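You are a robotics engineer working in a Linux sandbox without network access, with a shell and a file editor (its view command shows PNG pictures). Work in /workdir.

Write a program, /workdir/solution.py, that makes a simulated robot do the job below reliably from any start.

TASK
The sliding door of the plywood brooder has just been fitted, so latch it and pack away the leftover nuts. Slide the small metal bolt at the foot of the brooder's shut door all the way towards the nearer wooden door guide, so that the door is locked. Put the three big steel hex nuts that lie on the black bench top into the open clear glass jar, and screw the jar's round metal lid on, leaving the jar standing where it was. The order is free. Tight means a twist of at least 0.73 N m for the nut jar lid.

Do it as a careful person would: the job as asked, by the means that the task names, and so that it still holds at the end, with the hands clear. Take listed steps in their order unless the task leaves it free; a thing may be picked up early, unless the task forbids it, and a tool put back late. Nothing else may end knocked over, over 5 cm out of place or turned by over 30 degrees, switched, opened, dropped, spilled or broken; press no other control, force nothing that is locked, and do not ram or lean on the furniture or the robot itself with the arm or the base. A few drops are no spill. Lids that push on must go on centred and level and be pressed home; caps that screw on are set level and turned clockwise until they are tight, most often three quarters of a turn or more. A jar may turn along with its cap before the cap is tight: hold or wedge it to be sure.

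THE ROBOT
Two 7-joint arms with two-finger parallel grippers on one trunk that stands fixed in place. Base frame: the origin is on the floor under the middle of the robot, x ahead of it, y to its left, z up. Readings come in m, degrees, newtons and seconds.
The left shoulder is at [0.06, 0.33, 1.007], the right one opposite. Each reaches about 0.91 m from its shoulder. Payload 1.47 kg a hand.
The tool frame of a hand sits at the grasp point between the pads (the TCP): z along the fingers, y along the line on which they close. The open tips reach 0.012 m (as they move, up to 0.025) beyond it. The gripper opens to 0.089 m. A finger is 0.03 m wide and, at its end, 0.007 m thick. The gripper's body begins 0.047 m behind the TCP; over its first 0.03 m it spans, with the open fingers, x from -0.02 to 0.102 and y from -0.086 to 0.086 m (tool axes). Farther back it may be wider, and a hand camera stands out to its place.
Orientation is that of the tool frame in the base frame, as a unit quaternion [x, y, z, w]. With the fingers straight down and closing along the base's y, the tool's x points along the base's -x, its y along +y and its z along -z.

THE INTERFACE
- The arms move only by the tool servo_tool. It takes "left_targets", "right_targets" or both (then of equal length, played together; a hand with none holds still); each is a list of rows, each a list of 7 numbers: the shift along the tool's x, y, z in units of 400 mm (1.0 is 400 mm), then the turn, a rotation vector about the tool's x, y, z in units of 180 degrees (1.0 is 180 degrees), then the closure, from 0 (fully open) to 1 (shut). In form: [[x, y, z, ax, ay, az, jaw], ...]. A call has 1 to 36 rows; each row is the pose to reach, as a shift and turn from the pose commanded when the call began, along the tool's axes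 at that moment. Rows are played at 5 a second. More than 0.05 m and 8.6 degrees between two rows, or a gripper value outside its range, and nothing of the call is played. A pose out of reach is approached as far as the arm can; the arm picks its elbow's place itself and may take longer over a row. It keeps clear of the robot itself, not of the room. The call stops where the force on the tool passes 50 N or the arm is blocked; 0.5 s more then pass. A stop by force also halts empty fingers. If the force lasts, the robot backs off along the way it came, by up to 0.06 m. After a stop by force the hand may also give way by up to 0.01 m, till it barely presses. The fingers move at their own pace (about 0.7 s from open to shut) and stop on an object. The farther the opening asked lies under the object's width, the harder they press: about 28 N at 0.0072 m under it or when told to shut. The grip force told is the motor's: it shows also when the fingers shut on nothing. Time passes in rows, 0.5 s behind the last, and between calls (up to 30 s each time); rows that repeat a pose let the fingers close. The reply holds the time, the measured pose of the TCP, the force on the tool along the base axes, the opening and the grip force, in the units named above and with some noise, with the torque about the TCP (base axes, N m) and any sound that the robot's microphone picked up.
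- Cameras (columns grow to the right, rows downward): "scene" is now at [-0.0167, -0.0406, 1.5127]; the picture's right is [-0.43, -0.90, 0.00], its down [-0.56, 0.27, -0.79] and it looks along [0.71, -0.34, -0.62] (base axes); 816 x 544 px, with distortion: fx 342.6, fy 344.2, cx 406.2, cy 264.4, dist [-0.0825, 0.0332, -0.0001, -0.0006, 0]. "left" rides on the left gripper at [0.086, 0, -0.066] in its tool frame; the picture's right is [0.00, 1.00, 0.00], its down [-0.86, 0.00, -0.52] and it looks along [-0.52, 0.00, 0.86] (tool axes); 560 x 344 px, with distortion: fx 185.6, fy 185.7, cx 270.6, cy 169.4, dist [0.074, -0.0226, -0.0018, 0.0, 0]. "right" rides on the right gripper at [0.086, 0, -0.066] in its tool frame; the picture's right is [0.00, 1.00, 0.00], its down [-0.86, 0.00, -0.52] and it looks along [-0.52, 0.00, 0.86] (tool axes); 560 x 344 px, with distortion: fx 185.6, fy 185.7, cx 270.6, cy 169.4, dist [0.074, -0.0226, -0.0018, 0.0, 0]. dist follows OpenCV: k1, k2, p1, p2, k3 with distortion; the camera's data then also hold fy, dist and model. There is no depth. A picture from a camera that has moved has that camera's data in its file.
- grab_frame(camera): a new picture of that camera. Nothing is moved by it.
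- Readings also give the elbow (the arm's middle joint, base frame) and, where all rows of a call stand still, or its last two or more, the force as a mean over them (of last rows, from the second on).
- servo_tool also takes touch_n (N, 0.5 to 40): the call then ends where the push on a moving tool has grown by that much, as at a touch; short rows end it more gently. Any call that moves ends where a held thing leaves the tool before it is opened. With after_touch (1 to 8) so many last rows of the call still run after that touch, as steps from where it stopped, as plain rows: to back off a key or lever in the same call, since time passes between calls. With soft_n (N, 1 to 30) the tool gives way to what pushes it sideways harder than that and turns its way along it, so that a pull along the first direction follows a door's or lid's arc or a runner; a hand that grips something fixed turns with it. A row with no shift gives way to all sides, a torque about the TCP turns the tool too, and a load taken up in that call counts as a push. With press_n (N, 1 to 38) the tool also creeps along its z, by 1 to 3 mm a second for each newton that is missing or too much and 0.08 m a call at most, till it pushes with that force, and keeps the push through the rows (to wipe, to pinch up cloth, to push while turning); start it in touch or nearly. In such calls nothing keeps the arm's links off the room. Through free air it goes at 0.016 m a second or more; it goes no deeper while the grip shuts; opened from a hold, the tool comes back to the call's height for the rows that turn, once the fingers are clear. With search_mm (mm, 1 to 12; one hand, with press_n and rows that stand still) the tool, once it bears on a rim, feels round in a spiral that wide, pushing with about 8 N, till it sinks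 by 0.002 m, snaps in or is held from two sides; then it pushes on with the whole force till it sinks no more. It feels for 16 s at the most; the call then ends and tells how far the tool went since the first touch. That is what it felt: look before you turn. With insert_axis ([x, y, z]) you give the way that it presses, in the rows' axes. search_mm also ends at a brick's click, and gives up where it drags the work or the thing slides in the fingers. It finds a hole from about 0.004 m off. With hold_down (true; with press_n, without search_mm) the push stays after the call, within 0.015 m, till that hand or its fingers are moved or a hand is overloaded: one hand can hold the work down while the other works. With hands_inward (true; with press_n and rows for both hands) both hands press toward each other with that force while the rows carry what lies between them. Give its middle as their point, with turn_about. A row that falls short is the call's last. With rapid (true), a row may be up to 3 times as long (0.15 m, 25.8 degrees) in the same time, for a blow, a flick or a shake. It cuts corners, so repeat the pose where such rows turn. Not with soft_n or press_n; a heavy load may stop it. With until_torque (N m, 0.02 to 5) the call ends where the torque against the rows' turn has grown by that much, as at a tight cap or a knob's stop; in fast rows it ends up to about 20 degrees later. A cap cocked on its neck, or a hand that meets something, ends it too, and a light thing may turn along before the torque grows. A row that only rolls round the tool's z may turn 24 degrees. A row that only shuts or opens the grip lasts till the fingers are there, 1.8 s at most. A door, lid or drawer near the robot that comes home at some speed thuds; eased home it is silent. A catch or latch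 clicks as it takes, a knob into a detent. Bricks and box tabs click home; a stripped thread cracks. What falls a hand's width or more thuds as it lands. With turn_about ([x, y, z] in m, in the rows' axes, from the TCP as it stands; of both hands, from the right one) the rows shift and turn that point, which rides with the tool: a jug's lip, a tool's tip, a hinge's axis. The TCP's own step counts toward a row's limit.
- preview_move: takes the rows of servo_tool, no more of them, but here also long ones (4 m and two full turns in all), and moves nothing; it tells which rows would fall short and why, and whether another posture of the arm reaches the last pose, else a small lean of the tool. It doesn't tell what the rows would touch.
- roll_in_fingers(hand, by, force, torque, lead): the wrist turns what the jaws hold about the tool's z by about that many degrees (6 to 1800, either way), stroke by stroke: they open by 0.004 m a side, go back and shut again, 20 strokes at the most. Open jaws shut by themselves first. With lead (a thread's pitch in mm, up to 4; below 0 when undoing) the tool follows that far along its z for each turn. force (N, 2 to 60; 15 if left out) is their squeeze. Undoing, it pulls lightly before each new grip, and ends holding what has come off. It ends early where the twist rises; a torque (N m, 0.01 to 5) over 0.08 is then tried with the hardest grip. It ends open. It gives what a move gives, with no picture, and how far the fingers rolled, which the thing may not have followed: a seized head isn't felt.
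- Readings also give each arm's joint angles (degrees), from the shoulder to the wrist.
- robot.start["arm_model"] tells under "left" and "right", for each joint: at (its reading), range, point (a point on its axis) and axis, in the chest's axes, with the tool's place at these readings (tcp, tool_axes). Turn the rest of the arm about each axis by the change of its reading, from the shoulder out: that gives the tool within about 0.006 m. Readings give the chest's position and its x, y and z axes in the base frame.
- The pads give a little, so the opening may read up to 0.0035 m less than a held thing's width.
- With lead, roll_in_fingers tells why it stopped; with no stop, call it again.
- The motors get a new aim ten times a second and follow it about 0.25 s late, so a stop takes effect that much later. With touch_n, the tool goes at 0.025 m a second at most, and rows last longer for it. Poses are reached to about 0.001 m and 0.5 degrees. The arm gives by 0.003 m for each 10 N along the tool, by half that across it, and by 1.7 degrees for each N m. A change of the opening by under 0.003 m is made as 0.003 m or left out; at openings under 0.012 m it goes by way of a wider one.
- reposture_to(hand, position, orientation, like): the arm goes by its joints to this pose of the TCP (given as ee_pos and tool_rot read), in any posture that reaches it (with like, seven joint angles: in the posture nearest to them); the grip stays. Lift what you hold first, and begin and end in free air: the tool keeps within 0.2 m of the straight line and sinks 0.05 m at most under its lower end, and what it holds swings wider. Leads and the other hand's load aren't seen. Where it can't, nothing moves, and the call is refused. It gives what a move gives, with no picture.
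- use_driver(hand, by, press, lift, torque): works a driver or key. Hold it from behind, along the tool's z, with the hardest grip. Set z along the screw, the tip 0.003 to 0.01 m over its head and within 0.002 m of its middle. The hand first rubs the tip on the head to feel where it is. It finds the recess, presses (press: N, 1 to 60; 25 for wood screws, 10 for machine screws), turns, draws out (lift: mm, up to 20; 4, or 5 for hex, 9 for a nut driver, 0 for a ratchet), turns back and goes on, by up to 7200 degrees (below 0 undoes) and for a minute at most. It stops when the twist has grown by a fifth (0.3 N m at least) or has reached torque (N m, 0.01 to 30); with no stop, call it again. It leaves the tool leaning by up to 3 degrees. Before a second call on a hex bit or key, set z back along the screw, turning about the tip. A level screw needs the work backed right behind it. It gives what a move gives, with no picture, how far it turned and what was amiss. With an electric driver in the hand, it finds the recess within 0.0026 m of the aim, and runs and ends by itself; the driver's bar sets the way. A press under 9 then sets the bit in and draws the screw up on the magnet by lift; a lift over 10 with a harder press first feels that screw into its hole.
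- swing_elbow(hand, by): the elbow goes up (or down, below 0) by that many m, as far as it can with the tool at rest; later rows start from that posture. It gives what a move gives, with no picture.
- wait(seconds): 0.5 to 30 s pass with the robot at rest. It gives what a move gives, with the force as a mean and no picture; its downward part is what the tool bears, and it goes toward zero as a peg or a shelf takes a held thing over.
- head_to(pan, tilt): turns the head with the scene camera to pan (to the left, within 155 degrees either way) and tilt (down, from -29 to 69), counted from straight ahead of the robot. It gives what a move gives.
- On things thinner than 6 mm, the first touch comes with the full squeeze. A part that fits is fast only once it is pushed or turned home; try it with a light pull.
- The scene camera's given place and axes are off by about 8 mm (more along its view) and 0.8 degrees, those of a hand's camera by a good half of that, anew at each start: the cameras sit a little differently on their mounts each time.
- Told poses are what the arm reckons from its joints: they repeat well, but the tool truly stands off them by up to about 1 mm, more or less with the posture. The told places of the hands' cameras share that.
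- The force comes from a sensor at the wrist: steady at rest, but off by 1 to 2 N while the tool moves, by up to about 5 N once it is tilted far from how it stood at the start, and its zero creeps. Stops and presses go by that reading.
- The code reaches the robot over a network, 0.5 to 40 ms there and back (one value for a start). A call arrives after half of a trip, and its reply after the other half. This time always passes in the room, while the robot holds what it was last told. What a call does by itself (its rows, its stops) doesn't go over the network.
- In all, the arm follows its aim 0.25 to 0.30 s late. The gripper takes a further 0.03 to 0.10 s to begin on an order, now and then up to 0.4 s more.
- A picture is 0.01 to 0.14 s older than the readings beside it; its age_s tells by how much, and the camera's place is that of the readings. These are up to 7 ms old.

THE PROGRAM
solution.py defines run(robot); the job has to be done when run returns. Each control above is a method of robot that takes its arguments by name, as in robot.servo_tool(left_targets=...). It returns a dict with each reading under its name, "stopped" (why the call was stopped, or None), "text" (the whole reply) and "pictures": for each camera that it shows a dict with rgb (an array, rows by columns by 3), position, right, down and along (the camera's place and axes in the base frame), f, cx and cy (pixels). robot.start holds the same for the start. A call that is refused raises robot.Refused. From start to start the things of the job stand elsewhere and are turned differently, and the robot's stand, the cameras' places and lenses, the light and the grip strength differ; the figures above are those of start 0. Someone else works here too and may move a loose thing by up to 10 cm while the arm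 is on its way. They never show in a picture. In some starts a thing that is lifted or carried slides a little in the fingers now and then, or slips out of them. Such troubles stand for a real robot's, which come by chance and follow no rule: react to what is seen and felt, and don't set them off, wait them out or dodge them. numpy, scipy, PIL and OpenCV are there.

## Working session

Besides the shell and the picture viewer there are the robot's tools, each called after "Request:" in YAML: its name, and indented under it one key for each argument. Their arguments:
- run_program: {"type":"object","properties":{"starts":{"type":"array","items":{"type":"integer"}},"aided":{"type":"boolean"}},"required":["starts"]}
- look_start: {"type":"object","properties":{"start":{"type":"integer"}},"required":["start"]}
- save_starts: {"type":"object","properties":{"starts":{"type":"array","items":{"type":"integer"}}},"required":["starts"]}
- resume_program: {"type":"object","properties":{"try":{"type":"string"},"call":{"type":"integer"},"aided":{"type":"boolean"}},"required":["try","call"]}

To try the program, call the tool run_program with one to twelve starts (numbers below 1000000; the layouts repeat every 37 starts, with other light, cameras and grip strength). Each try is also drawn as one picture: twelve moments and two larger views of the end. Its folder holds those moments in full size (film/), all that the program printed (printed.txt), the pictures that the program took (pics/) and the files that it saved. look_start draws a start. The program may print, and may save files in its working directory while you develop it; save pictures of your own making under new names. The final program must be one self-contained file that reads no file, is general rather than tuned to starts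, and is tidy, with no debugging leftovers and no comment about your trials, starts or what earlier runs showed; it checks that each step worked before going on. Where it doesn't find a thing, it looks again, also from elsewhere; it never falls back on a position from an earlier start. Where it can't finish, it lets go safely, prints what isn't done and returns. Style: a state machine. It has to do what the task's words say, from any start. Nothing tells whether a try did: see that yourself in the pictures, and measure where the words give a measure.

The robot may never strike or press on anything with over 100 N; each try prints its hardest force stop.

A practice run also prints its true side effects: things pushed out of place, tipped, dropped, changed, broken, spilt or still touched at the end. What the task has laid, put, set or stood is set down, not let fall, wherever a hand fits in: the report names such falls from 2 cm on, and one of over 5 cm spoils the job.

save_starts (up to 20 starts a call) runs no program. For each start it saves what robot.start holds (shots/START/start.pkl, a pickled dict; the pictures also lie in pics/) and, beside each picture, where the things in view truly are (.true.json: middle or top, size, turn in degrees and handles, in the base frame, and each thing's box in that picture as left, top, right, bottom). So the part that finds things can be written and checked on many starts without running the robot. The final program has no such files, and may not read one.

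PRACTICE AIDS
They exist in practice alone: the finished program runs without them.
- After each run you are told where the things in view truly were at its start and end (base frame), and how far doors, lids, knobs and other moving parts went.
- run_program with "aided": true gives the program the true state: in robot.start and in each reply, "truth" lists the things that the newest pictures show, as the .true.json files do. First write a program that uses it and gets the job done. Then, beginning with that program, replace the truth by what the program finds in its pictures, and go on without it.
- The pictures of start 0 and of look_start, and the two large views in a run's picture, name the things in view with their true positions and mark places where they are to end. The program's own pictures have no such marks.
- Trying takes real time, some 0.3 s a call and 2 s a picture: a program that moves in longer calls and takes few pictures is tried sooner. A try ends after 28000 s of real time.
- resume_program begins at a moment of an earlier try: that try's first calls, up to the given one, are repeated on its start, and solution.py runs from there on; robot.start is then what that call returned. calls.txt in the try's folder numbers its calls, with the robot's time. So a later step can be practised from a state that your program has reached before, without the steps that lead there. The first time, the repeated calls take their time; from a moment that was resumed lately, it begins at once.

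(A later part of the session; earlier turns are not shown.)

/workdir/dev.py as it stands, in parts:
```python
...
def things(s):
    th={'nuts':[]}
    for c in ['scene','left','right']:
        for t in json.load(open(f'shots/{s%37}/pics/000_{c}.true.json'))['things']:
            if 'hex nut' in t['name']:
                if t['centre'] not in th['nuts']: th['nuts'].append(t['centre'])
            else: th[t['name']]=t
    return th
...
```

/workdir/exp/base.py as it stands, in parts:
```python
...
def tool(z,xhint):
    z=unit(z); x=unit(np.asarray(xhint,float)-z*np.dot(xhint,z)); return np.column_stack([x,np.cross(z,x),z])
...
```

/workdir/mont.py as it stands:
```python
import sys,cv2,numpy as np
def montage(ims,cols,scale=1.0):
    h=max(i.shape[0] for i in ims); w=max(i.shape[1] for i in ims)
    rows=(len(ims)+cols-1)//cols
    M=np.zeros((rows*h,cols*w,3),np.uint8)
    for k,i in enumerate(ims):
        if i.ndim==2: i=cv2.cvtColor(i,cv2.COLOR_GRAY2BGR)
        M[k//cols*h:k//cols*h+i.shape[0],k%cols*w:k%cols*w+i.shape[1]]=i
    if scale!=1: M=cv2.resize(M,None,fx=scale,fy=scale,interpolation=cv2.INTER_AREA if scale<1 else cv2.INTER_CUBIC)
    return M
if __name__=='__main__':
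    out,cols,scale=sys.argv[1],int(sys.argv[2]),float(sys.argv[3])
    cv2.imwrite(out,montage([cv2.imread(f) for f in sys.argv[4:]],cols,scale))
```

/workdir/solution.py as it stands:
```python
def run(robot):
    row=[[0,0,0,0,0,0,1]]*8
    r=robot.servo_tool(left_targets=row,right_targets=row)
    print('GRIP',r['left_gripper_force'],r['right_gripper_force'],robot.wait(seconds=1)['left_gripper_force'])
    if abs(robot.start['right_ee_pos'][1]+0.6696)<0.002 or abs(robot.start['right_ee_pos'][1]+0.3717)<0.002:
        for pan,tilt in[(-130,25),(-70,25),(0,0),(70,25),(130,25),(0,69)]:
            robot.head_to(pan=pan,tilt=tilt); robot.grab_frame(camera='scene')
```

View /workdir/v/a.png

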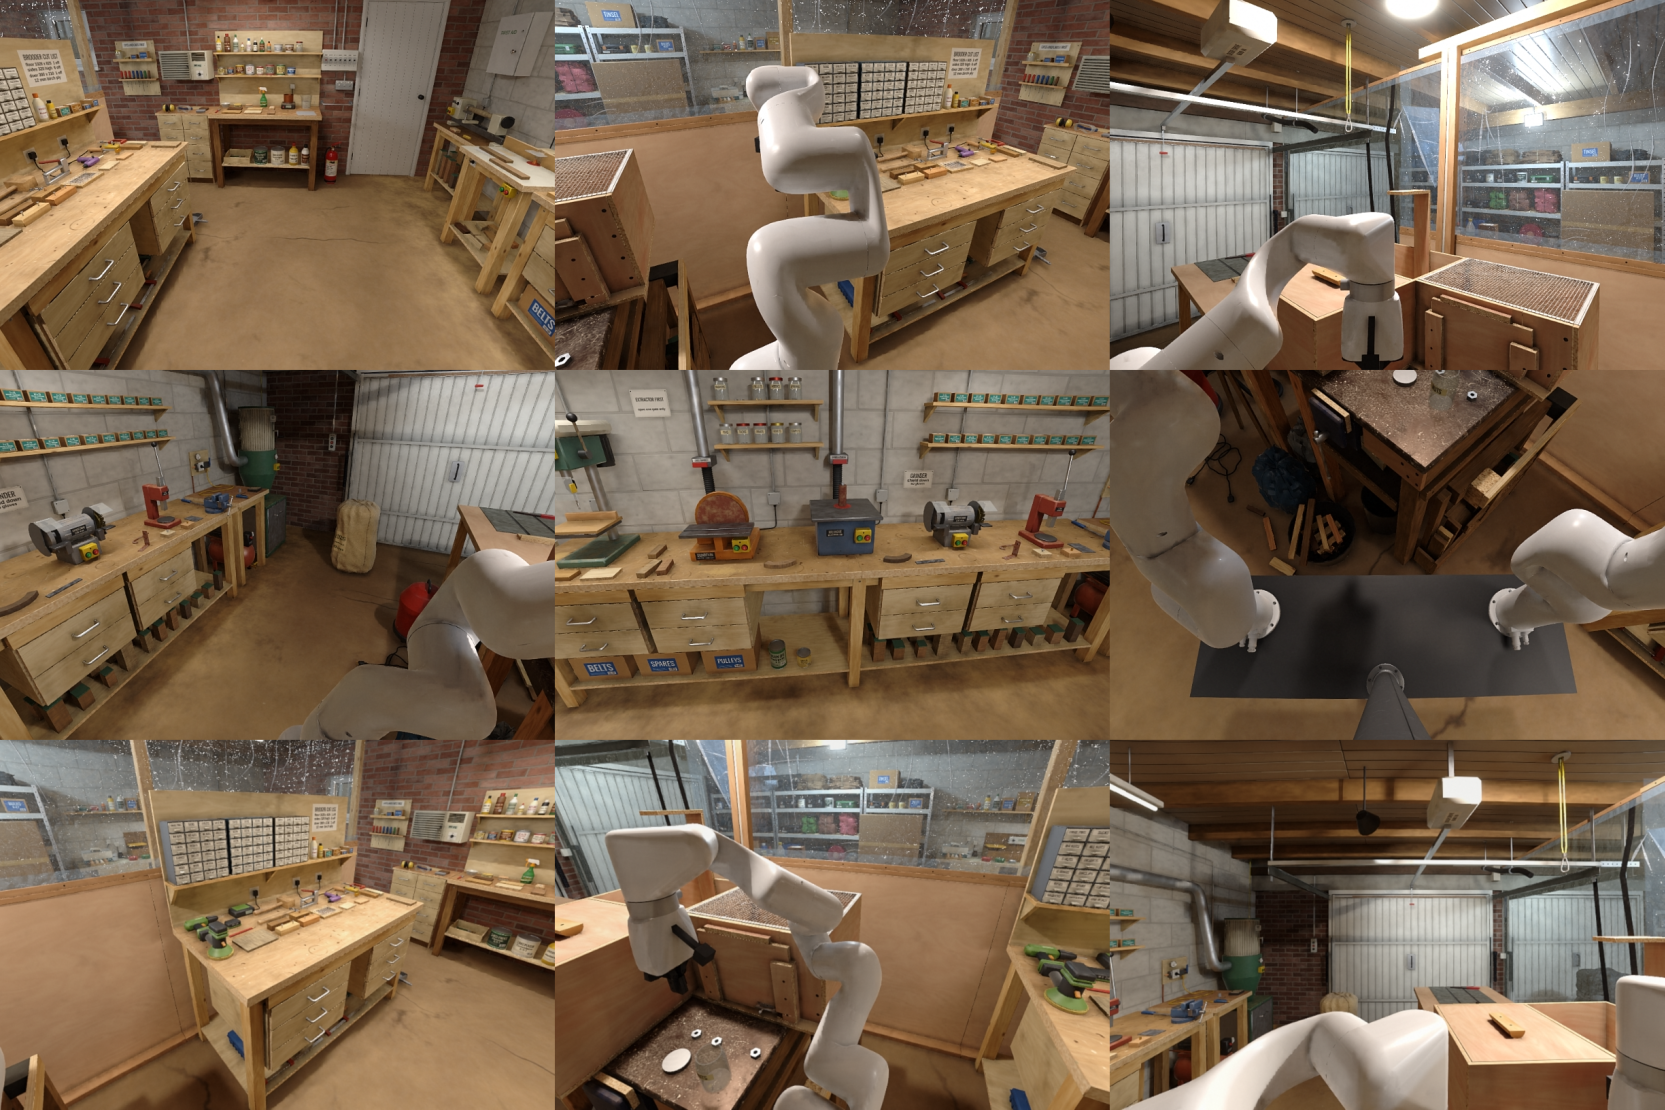

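```bash
cd /workdir; mkdir -p src
cat > src/00_head.py <<'E'
"""Latch the brooder's door, put the three nuts into the jar and screw the jar's lid on.

One hand does the work, guided by its camera; the other holds the jar while the lid is turned.
Lengths are in metres, angles in radians. The brooder's frame has its origin on the floor under
the open bolt, x along the door towards the side wall, y out of the door and z up.
"""
from collections import Counter, namedtuple
from enum import Enum, auto

import cv2
import numpy as np
from scipy import ndimage
from scipy.optimize import least_squares
from scipy.spatial.transform import Rotation

DEG = np.pi / 180
UP = np.array([0.0, 0.0, 1.0])
SIDES = ('left', 'right')

# The loose things.
NUT_COUNT = 3
NUT_RADIUS, NUT_HEIGHT = 0.015, 0.013
LID_RADIUS, LID_HEIGHT = 0.0365, 0.013
JAR_RADIUS, JAR_HEIGHT = 0.036, 0.103
LID_OVERLAP = 0.006                     # how far the loose lid sinks over the jar's neck
TIGHT, TIGHT_AIM = 0.73, 0.92           # N m

# The bench and the brooder, in the brooder's frame.
BENCH_HEIGHT = 0.88
KNOB_OPEN = np.array([0.007, 0.015, 0.916])
KNOB_RADIUS, BOLT_TRAVEL = 0.005, 0.022
WORK_AREA = np.array([[-0.21, 0.03], [0.31, 0.45]])
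SOLIDS = np.array([                     # from and to in x, y and z
    [-0.300, 0.320, -0.40, -0.010, 0.88, 1.220],    # front wall and door
    [-0.205, 0.320, -0.10, 0.014, 0.88, 0.894],     # ledge
    [-0.115, -0.035, -0.10, 0.003, 0.88, 1.110],    # near guide
    [0.180, 0.270, -0.10, 0.003, 0.88, 1.110],      # far guide
    [-0.050, 0.210, -0.10, 0.005, 1.15, 1.190],     # door handle
    [0.315, 0.900, -0.40, 0.415, 0.88, 1.240],      # side wing
    [-3.000, 3.000, -3.00, -0.250, 0.00, 3.000],    # everything behind the brooder
    [0.500, 3.000, -3.00, 0.415, 0.00, 3.000],      # everything beyond the wing
])

# The gripper.
FULL_OPENING = 0.0887
PAD_HALF_WIDTH = 0.015


class Setback(Exception):
    """A step did not work out; the state machine decides what to try next."""


E
cat > src/10_geometry.py <<'E'
# ---------------------------------------------------------------- geometry

def unit(v):
    v = np.asarray(v, float)
    return v / np.linalg.norm(v, axis=-1, keepdims=True)


def heading(angle):
    """The level unit vector at this angle from x."""
    return np.array([np.cos(angle), np.sin(angle), 0.0])


def turn(axis, angle):
    """The rotation matrix about a unit axis, or a stack of them for an array of angles."""
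    k = np.array([[0, -axis[2], axis[1]], [axis[2], 0, -axis[0]], [-axis[1], axis[0], 0]])
    angle = np.asarray(angle, float)[..., None, None]
    return np.eye(3) + np.sin(angle) * k + (1 - np.cos(angle)) * (k @ k)


def rotvec(matrix):
    return Rotation.from_matrix(matrix).as_rotvec()


def hand_axes(azimuth, lean=0.0):
    """Tool axes with the fingers down and closing level, and the camera on the azimuth's side.

    A positive lean tips the wrist towards that side, a negative one away from it.
    """
    z = -np.cos(lean) * UP - np.sin(lean) * heading(azimuth)
    x = np.cos(lean) * heading(azimuth) - np.sin(lean) * UP
    return np.column_stack([x, np.cross(z, x), z])


def tip_reach(opening):
    """How far the finger tips stand beyond the TCP: their links swing as the jaws close."""
    return np.sqrt(0.055 ** 2 - (opening / 2 - 0.009) ** 2) - 0.0299


class Pose(namedtuple('Pose', 'p R')):
    """A position and three axes (the columns of R) in the base frame."""

    def to_base(self, points):
        return self.p + np.asarray(points) @ self.R.T

    def to_local(self, points):
        return (np.asarray(points) - self.p) @ self.R

    def shifted(self, shift):
        return Pose(self.p + shift, self.R)

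    def at_height(self, z):
        return self.shifted((z - self.p[2]) * UP)

    def swung(self, centre, angle):
        """This pose turned about the upright through centre, anticlockwise from above."""
        spin = turn(UP, angle)
        return Pose(centre + spin @ (self.p - centre), spin @ self.R)

    def towards(self, goal, share):
        spin = Rotation.from_rotvec(share * rotvec(self.R.T @ goal.R)).as_matrix()
        return Pose(self.p + share * (goal.p - self.p), self.R @ spin)

    def offset(self, goal):
        """The distance and the angle to another pose."""
        return np.linalg.norm(goal.p - self.p), np.linalg.norm(rotvec(self.R.T @ goal.R))

    @property
    def azimuth(self):
        """The level direction of x, taken from y so that it holds for a leaning hand too."""
        return np.arctan2(self.R[1, 1], self.R[0, 1]) + np.pi / 2 * (1 if self.R[2, 2] < 0 else -1)


def level_frame(x, y, yaw):
    return Pose(np.array([x, y, 0.0]), turn(UP, yaw))


def flat_distance(a, b):
    return np.linalg.norm((np.asarray(a) - b)[..., :2], axis=-1)


E
cat > src/30_planner.py <<'E'
# ---------------------------------------------------------------- planning

def hand_balls(opening):
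    """Balls that cover a hand, in its tool frame: centres, radii and the room each needs."""
    y, tip = opening / 2, tip_reach(opening)
    balls = [(0.088, 0, -0.073, 0.024, 0.004), (0.06, 0, -0.1, 0.014, 0.004)]
    for s in (-1, 1):
        balls += [(x, s * (y + 0.004), tip - z, 0.004, 0.0)
                  for x in (-0.011, 0.011) for z in (0.004, 0.016, 0.028)]
        balls += [(0, s * (y + 0.011), tip - 0.046, 0.012, 0.002),
                  (0, s * (y + 0.026), tip - 0.061, 0.013, 0.003),
                  (0, s * (y + 0.028), tip - 0.086, 0.015, 0.003)]
        balls += [(0, s * 0.018, z, 0.039, 0.004) for z in (-0.087, -0.12)]
        balls += [(x, s * 0.03, -0.064, 0.016, 0.002) for x in (-0.016, 0.016)]
    balls = np.array(balls)
    return balls[:, :3], balls[:, 3], balls[:, 4]


class Chain:
    """The kinematics of one arm, for many postures at once."""

    LEVER = 0.25        # weighs angles against distances

    def __init__(self, start, side):
        model = start['arm_model'][side]
        chest = Pose(np.array(start['chest position']), np.array(start['chest axes']).T)
        self.read_at = np.radians(model['at'])
        self.axes = unit(np.array(model['axis']) @ chest.R.T)
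        self.points = chest.to_base(model['point'])
        tool_axes = Rotation.from_matrix(chest.R @ np.array(model['tool_axes']).T).as_matrix()
        self.tool = Pose(chest.to_base(model['tcp']), tool_axes)
        self.low, self.high = np.radians(model['range']).T
        self.shoulder = self.points[1]

    def forward(self, q):
        """The TCPs, the tool axes, and a point and an axis for each joint."""
        spin, shift = np.tile(np.eye(3), (len(q), 1, 1)), np.zeros((len(q), 3))
        points, axes = [], []
        for j in range(7):
            points.append(spin @ self.points[j] + shift)
            axes.append(spin @ self.axes[j])
            spin = spin @ turn(self.axes[j], q[:, j] - self.read_at[j])
            shift = points[j] - spin @ self.points[j]
        return (spin @ self.tool.p + shift, spin @ self.tool.R,
                np.stack(points, 1), np.stack(axes, 1))

    def pose(self, q):
        p, R, _, _ = self.forward(q[None])
        return Pose(p[0], R[0])

    def jacobian(self, q):
        p, R, points, axes = self.forward(q)
        rows = np.concatenate([np.cross(axes, p[:, None] - points), self.LEVER * axes], 2)
        return p, R, rows.transpose(0, 2, 1)

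    def solve(self, p, R, q, rounds, margin=0.0):
        """Least-motion inverse kinematics, as the arm's own servo does it."""
        for left in range(rounds, -1, -1):
            now_p, now_R, jac = self.jacobian(q)
            error = np.hstack([p - now_p, self.LEVER * rotvec(R @ now_R.transpose(0, 2, 1))])
            miss = np.linalg.norm(error, axis=1)
            if not left or miss.max() < 3e-4:
                return q, miss < 1.5e-3
            back = jac.transpose(0, 2, 1)
            step = (back @ np.linalg.solve(jac @ back + 2e-4 * np.eye(6), error[..., None]))[..., 0]
            step *= np.minimum(1, 0.4 / (np.abs(step).max(1, keepdims=True) + 1e-9))
            q = np.clip(q + step, self.low + margin, self.high - margin)

    def ease(self, q):
        """How far postures are from the joints' ends and from a singular stretch; 1 is ample."""
        to_end = np.minimum(q - self.low, self.high - q).min(1)
        weakest = np.linalg.svd(self.jacobian(q)[2], compute_uv=False)[:, -1]
        return np.minimum((to_end - 6 * DEG) / (20 * DEG), (weakest - 0.02) / 0.04)

    def balls(self, q, opening):
        """Balls that cover the arm from the shoulder out: centres, radii, the room each needs."""
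        p, R, points, axes = self.forward(q)
        shoulder, upper, elbow, wrist, flange = (points[:, j] for j in (1, 2, 3, 4, 6))
        fore = axes[:, 4] * np.sign(np.sum(axes[:, 4] * (wrist - elbow), 1))[:, None]
        links = [(shoulder + s * 0.08 * axes[:, 1], 0.07) for s in (-1, 1)]
        links += [(0.6 * shoulder + 0.4 * upper, 0.075), (0.3 * shoulder + 0.7 * upper, 0.065)]
        links += [(elbow + s * 0.06 * axes[:, 3], 0.06) for s in (-1, 1)]
        links += [(wrist - d * fore, 0.057) for d in (0.27, 0.2, 0.13)]
        links += [(wrist - d * fore + s * w * axes[:, 5], 0.05)
                  for d, w in ((0.07, 0.035), (0.0, 0.045)) for s in (-1, 1)]
        links += [(flange - d * R[:, :, 2], r) for d, r in ((0.1, 0.05), (0.05, 0.046), (0, 0.043))]
        centres, radii, room = hand_balls(opening)
        return (np.concatenate([np.stack([c for c, _ in links], 1),
                                p[:, None] + centres @ R.transpose(0, 2, 1)], 1),
                np.concatenate([[r for _, r in links], radii]),
                np.concatenate([np.full(len(links), 0.012), room]))


class Space:
    """What one arm has to keep clear of: the brooder, the bench, the robot and upright things."""

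    UPPER_ARM, WRIST = 4, 9     # the counts of an arm's balls before its elbow and its wrist

    def __init__(self, chain, opening, frame, bench, things, other_arm):
        self.chain, self.opening, self.frame, self.bench = chain, opening, frame, bench
        self.other_arm = other_arm
        robot = [(-0.08, 0.0, 0.06, 1.42), (-0.06, 0.0, 0.11, 1.62)]
        self.posts = np.array(robot + [(p[0], p[1], radius, top) for p, radius, top in things])
        self.post_feet = np.where(np.arange(len(self.posts)) == 1, 1.42, 0.0)

    def gaps(self, q):
        """For each posture the least spare room of all balls, and of those above the fingers."""
        centres, radii, room = self.chain.balls(q, self.opening)
        over = np.abs(self.frame.to_local(centres)[:, :, None] - SOLIDS.reshape(-1, 3, 2).mean(2))
        over -= np.diff(SOLIDS.reshape(-1, 3, 2))[..., 0] / 2
        gap = (np.linalg.norm(np.maximum(over, 0), axis=3) + np.minimum(over.max(3), 0)).min(2)
        gap = np.minimum(gap, centres[..., 2] - self.bench)
        out = np.linalg.norm(centres[:, :, None, :2] - self.posts[:, :2], axis=3) - self.posts[:, 2]
        above = np.maximum(centres[..., 2:] - self.posts[:, 3], self.post_feet - centres[..., 2:])
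        to_post = np.hypot(np.maximum(out, 0), np.maximum(above, 0))
        gap = np.minimum(gap, (to_post + np.minimum(np.maximum(out, above), 0)).min(2))
        if self.other_arm is not None:
            others, sizes = self.other_arm
            squares = (centres ** 2).sum(2)[..., None] - 2 * centres @ others.T + (others ** 2).sum(1)
            gap = np.minimum(gap, (np.sqrt(np.abs(squares)) - sizes).min(2))
        own = np.linalg.norm(centres[:, self.WRIST:, None] - centres[:, None, :self.UPPER_ARM], axis=3)
        own = (own - radii[:self.UPPER_ARM]).min(2)
        gap[:, self.WRIST:] = np.minimum(gap[:, self.WRIST:], own)
        gap -= radii + room
        return gap.min(1), gap[:, room > 0].min(1)


Option = namedtuple('Option', 'cost poses')
Plan = namedtuple('Plan', 'cost poses route end')


class Planner:
    """Picks one of several tool paths, and a posture in which the arm can follow it."""

    def __init__(self, space, rng):
        self.space, self.chain, self.rng = space, space.chain, rng

    def trace(self, q, paths, tolerance=0.0):
        """Runs postures along tool paths: those that get through, their end and their strain."""
        alive, strain = np.arange(len(q)), np.zeros(len(q))
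        for leg in range(len(paths[0])):
            if not len(alive):
                break
            from_p, from_R, _, _ = self.chain.forward(q)
            shift = np.array([paths[i][leg].p for i in alive]) - from_p
            spin = rotvec(from_R.transpose(0, 2, 1) @ np.array([paths[i][leg].R for i in alive]))
            size = max(np.linalg.norm(shift, axis=1).max() / 0.025,
                       np.linalg.norm(spin, axis=1).max() / (10 * DEG))
            steps = int(size) + 1
            for step in range(1, steps + 1):
                share = step / steps
                R = from_R @ Rotation.from_rotvec(share * spin).as_matrix()
                q, good = self.chain.solve(from_p + share * shift, R, q, 4)
                least, body = self.space.gaps(q)
                ease = self.chain.ease(q)
                excused = leg == 0 and step < steps and step <= 3
                good &= (least > (tolerance if excused else 0)) & (excused | (ease > 0))
                strain = np.maximum(strain, 2 * (1 - np.clip(body / 0.03, 0, 1)) ** 2
                                    + 2 * (1 - np.clip(ease, 0, 1)) ** 2)
                alive, q, strain, from_p, from_R, shift, spin = (
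                    a[good] for a in (alive, q, strain, from_p, from_R, shift, spin))
                if not len(alive):
                    break
        return alive, q, strain

    def direct(self, q, options):
        """The plans that need straight tool moves only, the best first."""
        tolerance = min(0.0, self.space.gaps(q[None])[0][0]) - 0.002
        alive, ends, strain = self.trace(np.tile(q, (len(options), 1)),
                                         [o.poses for o in options], tolerance)
        plans = [Plan(options[i].cost + s + 0.15 * np.linalg.norm(end - q), options[i].poses, [], end)
                 for i, end, s in zip(alive, ends, strain)]
        return sorted(plans, key=lambda plan: plan.cost)

    def postured(self, q, options, seeds=700):
        """The plans that begin in a posture of their own, the best first, not yet routed."""
        picks = np.arange(max(seeds, len(options))) % len(options)
        guesses = 0.85 * self.rng.uniform(self.chain.low, self.chain.high, (len(picks), 7))
        near = self.rng.random(len(picks)) < 0.4
        guesses[near] = q + 0.3 * guesses[near]
        firsts, good = self.chain.solve(np.array([options[i].poses[0].p for i in picks]),
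                                        np.array([options[i].poses[0].R for i in picks]),
                                        guesses, 30, 15 * DEG)
        picks, firsts = picks[good], firsts[good]
        if not len(picks):
            return []
        alive, ends, strain = self.trace(firsts, [options[i].poses for i in picks])
        plans = [Plan(options[picks[i]].cost + s + 0.8 + 0.15 * np.linalg.norm(firsts[i] - q),
                      options[picks[i]].poses, [firsts[i]], end)
                 for i, end, s in zip(alive, ends, strain)]
        return sorted(plans, key=lambda plan: plan.cost)

    def choose(self, q, options):
        """The best plan that the arm can get to from posture q, or None."""
        plans = self.direct(q, options)[:1]
        if not plans or plans[0].cost > min(o.cost for o in options) + 1.2:
            plans = sorted(plans + self.postured(q, options)[:6], key=lambda plan: plan.cost)
        for plan in plans:
            route = self.route(q, plan.route[0]) if plan.route else []
            if route is not None:
                return plan._replace(route=route)
        return None

    def route(self, start, goal):
        """Postures that lead from start to goal by straight joint moves, or None."""
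        end_gaps, end_heights = self.space.gaps(np.array([start, goal]))[0], self.heights(start, goal)

        def free(a, b):
            count = int(np.abs(b - a).max() / (4 * DEG)) + 2
            q = np.linspace(a, b, count)
            need = np.full(count, 0.025)
            for end, gap in zip((start, goal), end_gaps):
                need = np.minimum(need, gap - 0.002 + 0.03 * np.linalg.norm(q - end, axis=1))
            lowest = min(end_heights.min(), self.space.bench + JAR_HEIGHT + 0.07) - 0.02
            return np.all(self.space.gaps(q)[0] > need) and self.heights(*q).min() > lowest

        if free(start, goal):
            return [goal]
        trees = [[[start]], [[goal]]]
        low, high = self.chain.low + 10 * DEG, self.chain.high - 10 * DEG
        for attempt in range(600):
            own, other = trees[attempt % 2], trees[1 - attempt % 2]
            aim = start + self.rng.random() * (goal - start)
            aim = np.clip(aim + self.rng.normal(0, 0.35 + attempt / 400, 7), low, high)
            branch = min(own, key=lambda b: np.linalg.norm(b[-1] - aim))
            aim = branch[-1] + (aim - branch[-1]) * min(1, 1.2 / np.linalg.norm(aim - branch[-1]))
            if not free(branch[-1], aim):
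                continue
            own.append(branch + [aim])
            meeting = min(other, key=lambda b: np.linalg.norm(b[-1] - aim))
            if free(aim, meeting[-1]):
                path = (own[-1] + meeting[::-1])[::-1 if attempt % 2 else 1]
                route, at = [], 0
                while at < len(path) - 1:
                    at = next((k for k in range(len(path) - 1, at + 1, -1) if free(path[at], path[k])),
                              at + 1)
                    route.append(path[at])
                return route
        return None

    def heights(self, *postures):
        return self.chain.forward(np.array(postures))[0][:, 2]


E
cat > src/40_arm.py <<'E'
# ---------------------------------------------------------------- moving

class Rig:
    """The robot's controls and its latest readings."""

    def __init__(self, robot):
        self.robot, self.readings = robot, dict(robot.start)

    def call(self, control, **arguments):
        try:
            reply = getattr(self.robot, control)(**arguments)
        except self.robot.Refused as refusal:
            raise Setback(f'{control} was refused: {refusal}') from refusal
        self.readings.update(reply)
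        return reply


class Arm:
    """One arm with its gripper and its camera."""

    def __init__(self, rig, side):
        self.rig, self.side = rig, side
        self.chain = Chain(rig.readings, side)
        self.closure = float(np.clip(1 - self.opening / FULL_OPENING, 0, 1))
        self.mount_error = np.zeros(6)

    def reading(self, name):
        return np.array(self.rig.readings[f'{self.side}_{name}'], float)

    @property
    def pose(self):
        return Pose(self.reading('ee_pos'), Rotation.from_quat(self.reading('tool_rot')).as_matrix())

    @property
    def q(self):
        return np.radians(self.reading('joint angles'))

    @property
    def opening(self):
        return float(self.reading('opening'))

    def holds(self, width):
        """Whether the jaws are squeezing something of about this width."""
        return abs(self.opening - width) < 0.0055 and self.reading('gripper_force') > 8

    def play(self, poses, **options):
        """Runs the tool through close-set poses; tells why it was stopped, or None."""
        for first in range(0, len(poses), 36):
            now = self.pose
            rows = [[*(now.to_local(pose.p) / 0.4), *(rotvec(now.R.T @ pose.R) / np.pi), self.closure]
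                    for pose in poses[first:first + 36]]
            rows = {f'{self.side}_targets': np.array(rows).tolist()}
            stopped = self.rig.call('servo_tool', **rows, **options)['stopped']
            if stopped:
                return stopped
        return None

    def slide(self, *goals, step=0.03, settle=1, **options):
        """Moves the tool in straight lines; tells why it was stopped, or None."""
        poses, at = [], self.pose
        for goal in goals:
            distance, angle = at.offset(goal)
            count = int(max(distance / step, angle / (7.5 * DEG))) + 1
            poses += [at.towards(goal, k / count) for k in range(1, count + 1)]
            at = goal
        return self.play(poses + [at] * settle, **options)

    def move(self, *goals, step=0.03, within=0.002):
        """Moves the tool in straight lines through free air, and makes sure that it arrives."""
        for _ in range(3):
            stopped = self.slide(*goals, step=step)
            if stopped:
                raise Setback(f'the {self.side} hand was {stopped}')
            distance, angle = self.pose.offset(goals[-1])
            if distance < within and angle < 1.5 * DEG:
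                return
            if distance > 0.02:
                break
            goals = goals[-1:]
        if distance > 0.004 or angle > 3 * DEG:
            raise Setback(f'the {self.side} hand fell short by {distance:.3f} m')

    def feel(self, goal, force, step=0.004):
        """Moves gently towards a pose; tells whether the tool met something on the way."""
        return bool(self.slide(goal, step=step, touch_n=force))

    def grip(self, opening):
        self.closure = float(np.clip(1 - opening / FULL_OPENING, 0, 1))
        self.play([self.pose] * 4)

    def begin(self, plan):
        """Takes the arm to the first pose of a plan."""
        for q in plan.route:
            self.reposture(self.q, q)
        self.move(plan.poses[0])

    def reposture(self, start, goal):
        """Goes by the joints, in legs short enough to stay near the way that was checked."""
        legs = int(np.abs(goal - start).max() / (75 * DEG)) + 1
        for q in np.linspace(start, goal, legs + 1)[1:]:
            pose = self.chain.pose(q)
            reply = self.rig.call('reposture_to', hand=self.side, position=pose.p.tolist(),
                                  orientation=Rotation.from_matrix(pose.R).as_quat().tolist(),
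                                  like=np.degrees(q).tolist())
            if reply['stopped'] or np.abs(self.q - q).max() > 20 * DEG:
                raise Setback(f'the {self.side} arm did not reach the posture asked')

    def look(self):
        picture = self.rig.call('grab_frame', camera=self.side)['pictures'][self.side]
        return View(picture, self.opening).corrected(self.mount_error)


E
```

```text
(no output)
```

```bash
cd /workdir; python3 - <<'E'
s=open('src/10_geometry.py').read()
s=s.replace("np.pi / 2 * (1 if self.R[2, 2] < 0 else -1)","np.pi / 2")
open('src/10_geometry.py','w').write(s)
E
cat > src/20_view.py <<'E'
# ---------------------------------------------------------------- seeing

class View:
    """A picture together with its camera."""

    def __init__(self, picture, opening=None):
        self.picture, self.opening = picture, opening
        axes = np.column_stack([picture['right'], picture['down'], picture['along']])
        self.told = Pose(np.array(picture['position'], float), Rotation.from_matrix(axes).as_matrix())
        self.camera = self.told
        self.focal = np.array([picture['f'], picture.get('fy', picture['f'])])
        self.centre = np.array([picture['cx'], picture['cy']])
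        self.dist = np.array(picture.get('dist', np.zeros(5)), float)
        self.rgb = np.asarray(picture['rgb'], np.float32)

    def corrected(self, mount_error):
        """Applies a shift and a turn of the camera on its mount, in the camera's own axes."""
        self.camera = Pose(self.told.to_base(mount_error[:3]),
                           self.told.R @ Rotation.from_rotvec(mount_error[3:]).as_matrix())
        return self
E
cat > exp/e6.py <<'E'
import pickle
HAND_CAMERA=np.array([0.086,0,-0.066])
def viewpoints(aim,distance,azimuths,leans):
    out=[]
    for k,az in enumerate(azimuths):
        for j,lean in enumerate(leans):
            R=hand_axes(az,lean)
            sight=R@np.array([-np.sin(22*DEG),0,np.cos(22*DEG)])
            out.append(Option(0.1*k+0.1*j,[Pose(aim-distance*sight-R@HAND_CAMERA,R)]))
    return out
def run(robot):
    rig=Rig(robot); arms={s:Arm(rig,s) for s in SIDES}; rng=np.random.default_rng(0)
    b=[t for t in robot.start['truth'] if t['name']=='brooder door bolt'][0]
    yaw=np.arctan2(b['axis'][1],b['axis'][0]); frame=level_frame(*b['centre'][:2],yaw)
    C=frame.to_base([0.07,0.21,0.88])
    order=sorted(SIDES,key=lambda s:flat_distance(arms[s].chain.shoulder,C)); w,h=arms[order[0]],arms[order[1]]
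    def planner(a):
        o=h if a is w else w
        c,r,_=o.chain.balls(o.q[None],o.opening)
        return Planner(Space(a.chain,FULL_OPENING,frame,BENCH_HEIGHT,[(C,0.2,0.99)],(c[0],r)),rng)
    def go(a,opts,tag):
        t=rig.readings['clock']
        plan=planner(a).choose(a.q,opts)
        if plan is None: print(tag,'NO PLAN'); return False
        a.begin(plan); print(tag,f'cost {plan.cost:.2f} route {len(plan.route)} dq {np.degrees(np.abs(a.q-plan.end).max()):.0f} t {rig.readings["clock"]-t:.1f}',end='; ')
        return True
    out=np.sign(h.chain.shoulder[1])
    opts=[]
    for x in(0.15,0.25,0.32):
        for y in(0.2,0.3,0.4,0.5):
            p=np.array([x,out*y,1.2])
            for da in(0,-40,40): opts.append(Option(8*max(0,0.55-flat_distance(p,C))+abs(da)/100+h.pose.offset(Pose(p,h.pose.R))[0],[Pose(p,hand_axes(h.pose.azimuth+da*DEG))]))
    go(h,opts,'park')
    views=[]
    spread=np.array([0,-15,15,-30,30])*DEG
    for aim,dist,az,leans in[([0.07,0.2,0.88],0.38,140,[-15,-5,5]),([0.04,0.0,0.94],0.27,90,[20,10,30]),([0.06,0.2,0.88],0.30,20,[-15,-5,-25]),([0.06,0.2,0.88],0.33,-60,[-15,-25,-5])]:
        if go(w,viewpoints(frame.to_base(aim),dist,yaw+az*DEG+spread,np.array(leans)*DEG),'view'):
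            w.slide(w.pose); v=w.look(); views.append((v.picture,w.pose.p,w.pose.R))
    pickle.dump(dict(views=views,side=w.side,start={k:v for k,v in robot.start.items()}),open('survey.pkl','wb'))
E
cat src/00_head.py src/10_geometry.py src/20_view.py src/30_planner.py src/40_arm.py exp/e6.py > solution.py; python3 -c "import solution"
```

```text
(no output)
```

Request:
run_program:
  starts: [0,4,14,19]
  aided: true

```text
start 0: the program ran to its end; ended at 17 s after 13 calls; force stops 0; side effects: none; picture: runs/008_start0/film.png
truly, at the start (base frame, m): brooder door bolt middle [0.656, -0.257, 0.916], slid to 0.022 (shut 0.0, open 0.022); m-sixteen hex nut middle [0.61, -0.101, 0.886], turned -135.0 degrees; nut jar middle [0.49, -0.094, 0.931], turned -135.0 degrees; m-sixteen hex nut middle [0.667, -0.044, 0.886], turned -135.0 degrees; m-sixteen hex nut middle [0.525, -0.2, 0.886], turned -135.0 degrees; nut jar lid middle [0.589, 0.005, 0.886], turned -135.0 degrees; vice jaw middle [0.521, 0.197, 0.821], slid to 0.096 (shut 0.0, open 0.1); brooder door middle [0.718, -0.222, 1.038], slid to -0.0 (shut 0.0, open 0.25)
truly, at the end (base frame, m): brooder door bolt middle [0.656, -0.257, 0.916], slid to 0.022 (shut 0.0, open 0.022); m-sixteen hex nut middle [0.61, -0.101, 0.886], turned -135.0 degrees; nut jar middle [0.49, -0.094, 0.931], turned -135.0 degrees; m-sixteen hex nut middle [0.667, -0.044, 0.886], turned -135.0 degrees; m-sixteen hex nut middle [0.525, -0.2, 0.886], turned -135.0 degrees; nut jar lid middle [0.589, 0.005, 0.886], turned -135.0 degrees; brooder door middle [0.718, -0.222, 1.038], slid to -0.0 (shut 0.0, open 0.25); vice jaw middle [0.521, 0.197, 0.821], slid to 0.096 (shut 0.0, open 0.1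)
truly, parts that move: brooder door bolt slides from 0 (shut) to 22 (open) mm: 22 at the start, 22 to 22 on the way, 22 at the end; vice jaw slides from 0 (shut) to 100 (open) mm: 96 at the start, 96 to 96 on the way, 96 at the end; brooder door slides from 0 (shut) to 250 (open) mm: -0 at the start, -0 to -0 on the way, -0 at the end
park cost 0.54 route 0 dq 0 t 3.0; view cost 0.44 route 0 dq 3 t 2.6; view cost 0.08 route 0 dq 1 t 2.2; view cost 0.21 route 0 dq 1 t 2.9; view cost 0.26 route 0 dq 3 t 2.9;

start 4: the program ran to its end; ended at 18 s after 14 calls; force stops 0; side effects: none; picture: runs/008_start4/film.png
truly, at the start (base frame, m): brooder door bolt middle [0.345, -0.622, 0.916], slid to 0.022 (shut 0.0, open 0.022); m-sixteen hex nut middle [0.423, -0.48, 0.886], turned 180.0 degrees; nut jar middle [0.343, -0.39, 0.931], turned 180.0 degrees; m-sixteen hex nut middle [0.503, -0.48, 0.886], turned 180.0 degrees; m-sixteen hex nut middle [0.293, -0.49, 0.886], turned 180.0 degrees; brooder door middle [0.414, -0.642, 1.038], slid to -0.0 (shut 0.0, open 0.25); nut jar lid middle [0.483, -0.39, 0.886], turned 180.0 degrees
truly, at the end (base frame, m): brooder door bolt middle [0.345, -0.622, 0.916], slid to 0.022 (shut 0.0, open 0.022); m-sixteen hex nut middle [0.423, -0.48, 0.886], turned 180.0 degrees; nut jar middle [0.343, -0.39, 0.931], turned 180.0 degrees; m-sixteen hex nut middle [0.503, -0.48, 0.886], turned 180.0 degrees; m-sixteen hex nut middle [0.293, -0.49, 0.886], turned 180.0 degrees; nut jar lid middle [0.483, -0.39, 0.886], turned 180.0 degrees; brooder door middle [0.414, -0.642, 1.038], slid to -0.0 (shut 0.0, open 0.25); vice jaw middle [0.608, -0.28, 0.821], slid to 0.096 (shut 0.0, open 0.1)
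truly, parts that move: brooder door bolt slides from 0 (shut) to 22 (open) mm: 22 at the start, 22 to 22 on the way, 22 at the end; brooder door slides from 0 (shut) to 250 (open) mm: -0 at the start, -0 to -0 on the way, -0 at the end; vice jaw slides from 0 (shut) to 100 (open) mm: 96 at the start, 96 to 96 on the way, 96 at the end
park cost 0.37 route 0 dq 1 t 2.7; view cost 1.07 route 1 dq 1 t 2.7; view cost 0.15 route 0 dq 1 t 2.4; view cost 0.20 route 0 dq 0 t 3.0; view cost 0.24 route 0 dq 0 t 3.0;

start 14: the program ran to its end; ended at 17 s after 13 calls; force stops 0; side effects: none; picture: runs/008_start14/film.png
truly, at the start (base frame, m): brooder door bolt middle [0.622, 0.34, 0.916], slid to 0.022 (shut 0.0, open 0.022); m-sixteen hex nut middle [0.48, 0.418, 0.886], turned -90.0 degrees; nut jar middle [0.39, 0.338, 0.931], turned -90.0 degrees; m-sixteen hex nut middle [0.48, 0.498, 0.886], turned -90.0 degrees; m-sixteen hex nut middle [0.49, 0.288, 0.886], turned -90.0 degrees; nut jar lid middle [0.39, 0.478, 0.886], turned -90.0 degrees; brooder door middle [0.642, 0.409, 1.038], slid to -0.0 (shut 0.0, open 0.25)
truly, at the end (base frame, m): brooder door bolt middle [0.622, 0.34, 0.916], slid to 0.022 (shut 0.0, open 0.022); m-sixteen hex nut middle [0.48, 0.418, 0.886], turned -90.0 degrees; nut jar middle [0.39, 0.338, 0.931], turned -90.0 degrees; m-sixteen hex nut middle [0.48, 0.498, 0.886], turned -90.0 degrees; m-sixteen hex nut middle [0.49, 0.288, 0.886], turned -90.0 degrees; nut jar lid middle [0.39, 0.478, 0.886], turned -90.0 degrees; brooder door middle [0.642, 0.409, 1.038], slid to -0.0 (shut 0.0, open 0.25); vice jaw middle [0.279, 0.608, 0.821], slid to 0.096 (shut 0.0, open 0.1)
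truly, parts that move: brooder door bolt slides from 0 (shut) to 22 (open) mm: 22 at the start, 22 to 22 on the way, 22 at the end; brooder door slides from 0 (shut) to 250 (open) mm: -0 at the start, -0 to -0 on the way, -0 at the end; vice jaw slides from 0 (shut) to 100 (open) mm: 96 at the start, 96 to 96 on the way, 96 at the end
park cost 0.34 route 0 dq 1 t 2.5; view cost 1.45 route 0 dq 0 t 2.3; view cost 0.95 route 0 dq 1 t 2.3; view cost 0.67 route 0 dq 0 t 2.7; view cost 0.25 route 0 dq 1 t 3.1;

start 19: the program ran to its end; ended at 31 s after 20 calls; force stops 0; side effects: none; picture: runs/008_start19/film.png
truly, at the start (base frame, m): brooder door bolt middle [0.794, -0.324, 0.916], slid to 0.022 (shut 0.0, open 0.022); m-sixteen hex nut middle [0.749, -0.169, 0.886], turned -135.0 degrees; nut jar middle [0.629, -0.162, 0.931], turned -135.0 degrees; m-sixteen hex nut middle [0.805, -0.112, 0.886], turned -135.0 degrees; m-sixteen hex nut middle [0.65, -0.254, 0.886], turned -135.0 degrees; nut jar lid middle [0.728, -0.063, 0.886], turned -135.0 degrees
truly, at the end (base frame, m): brooder door bolt middle [0.794, -0.324, 0.916], slid to 0.022 (shut 0.0, open 0.022); m-sixteen hex nut middle [0.749, -0.169, 0.886], turned -135.0 degrees; nut jar middle [0.629, -0.162, 0.931], turned -135.0 degrees; m-sixteen hex nut middle [0.805, -0.112, 0.886], turned -135.0 degrees; m-sixteen hex nut middle [0.65, -0.254, 0.886], turned -135.0 degrees; nut jar lid middle [0.728, -0.063, 0.886], turned -135.0 degrees; brooder door middle [0.857, -0.29, 1.038], slid to -0.0 (shut 0.0, open 0.25); vice jaw middle [0.627, 0.162, 0.821], slid to 0.096 (shut 0.0, open 0.1)
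truly, parts that move: brooder door bolt slides from 0 (shut) to 22 (open) mm: 22 at the start, 22 to 22 on the way, 22 at the end; brooder door slides from 0 (shut) to 250 (open) mm: -0 at the start, -0 to -0 on the way, -0 at the end; vice jaw slides from 0 (shut) to 100 (open) mm: 96 at the start, 96 to 96 on the way, 96 at the end; vice handle turns from 0 (shut) to 4500 (open) degrees: 4320 at the start, 4320 to 4320 on the way, 4320 at the end
park cost 1.05 route 0 dq 1 t 3.6; view cost 2.10 route 1 dq 5 t 6.3; view cost 2.06 route 2 dq 1 t 10.7; view cost 0.50 route 0 dq 0 t 3.6; view cost 0.39 route 0 dq 0 t 3.0;
```

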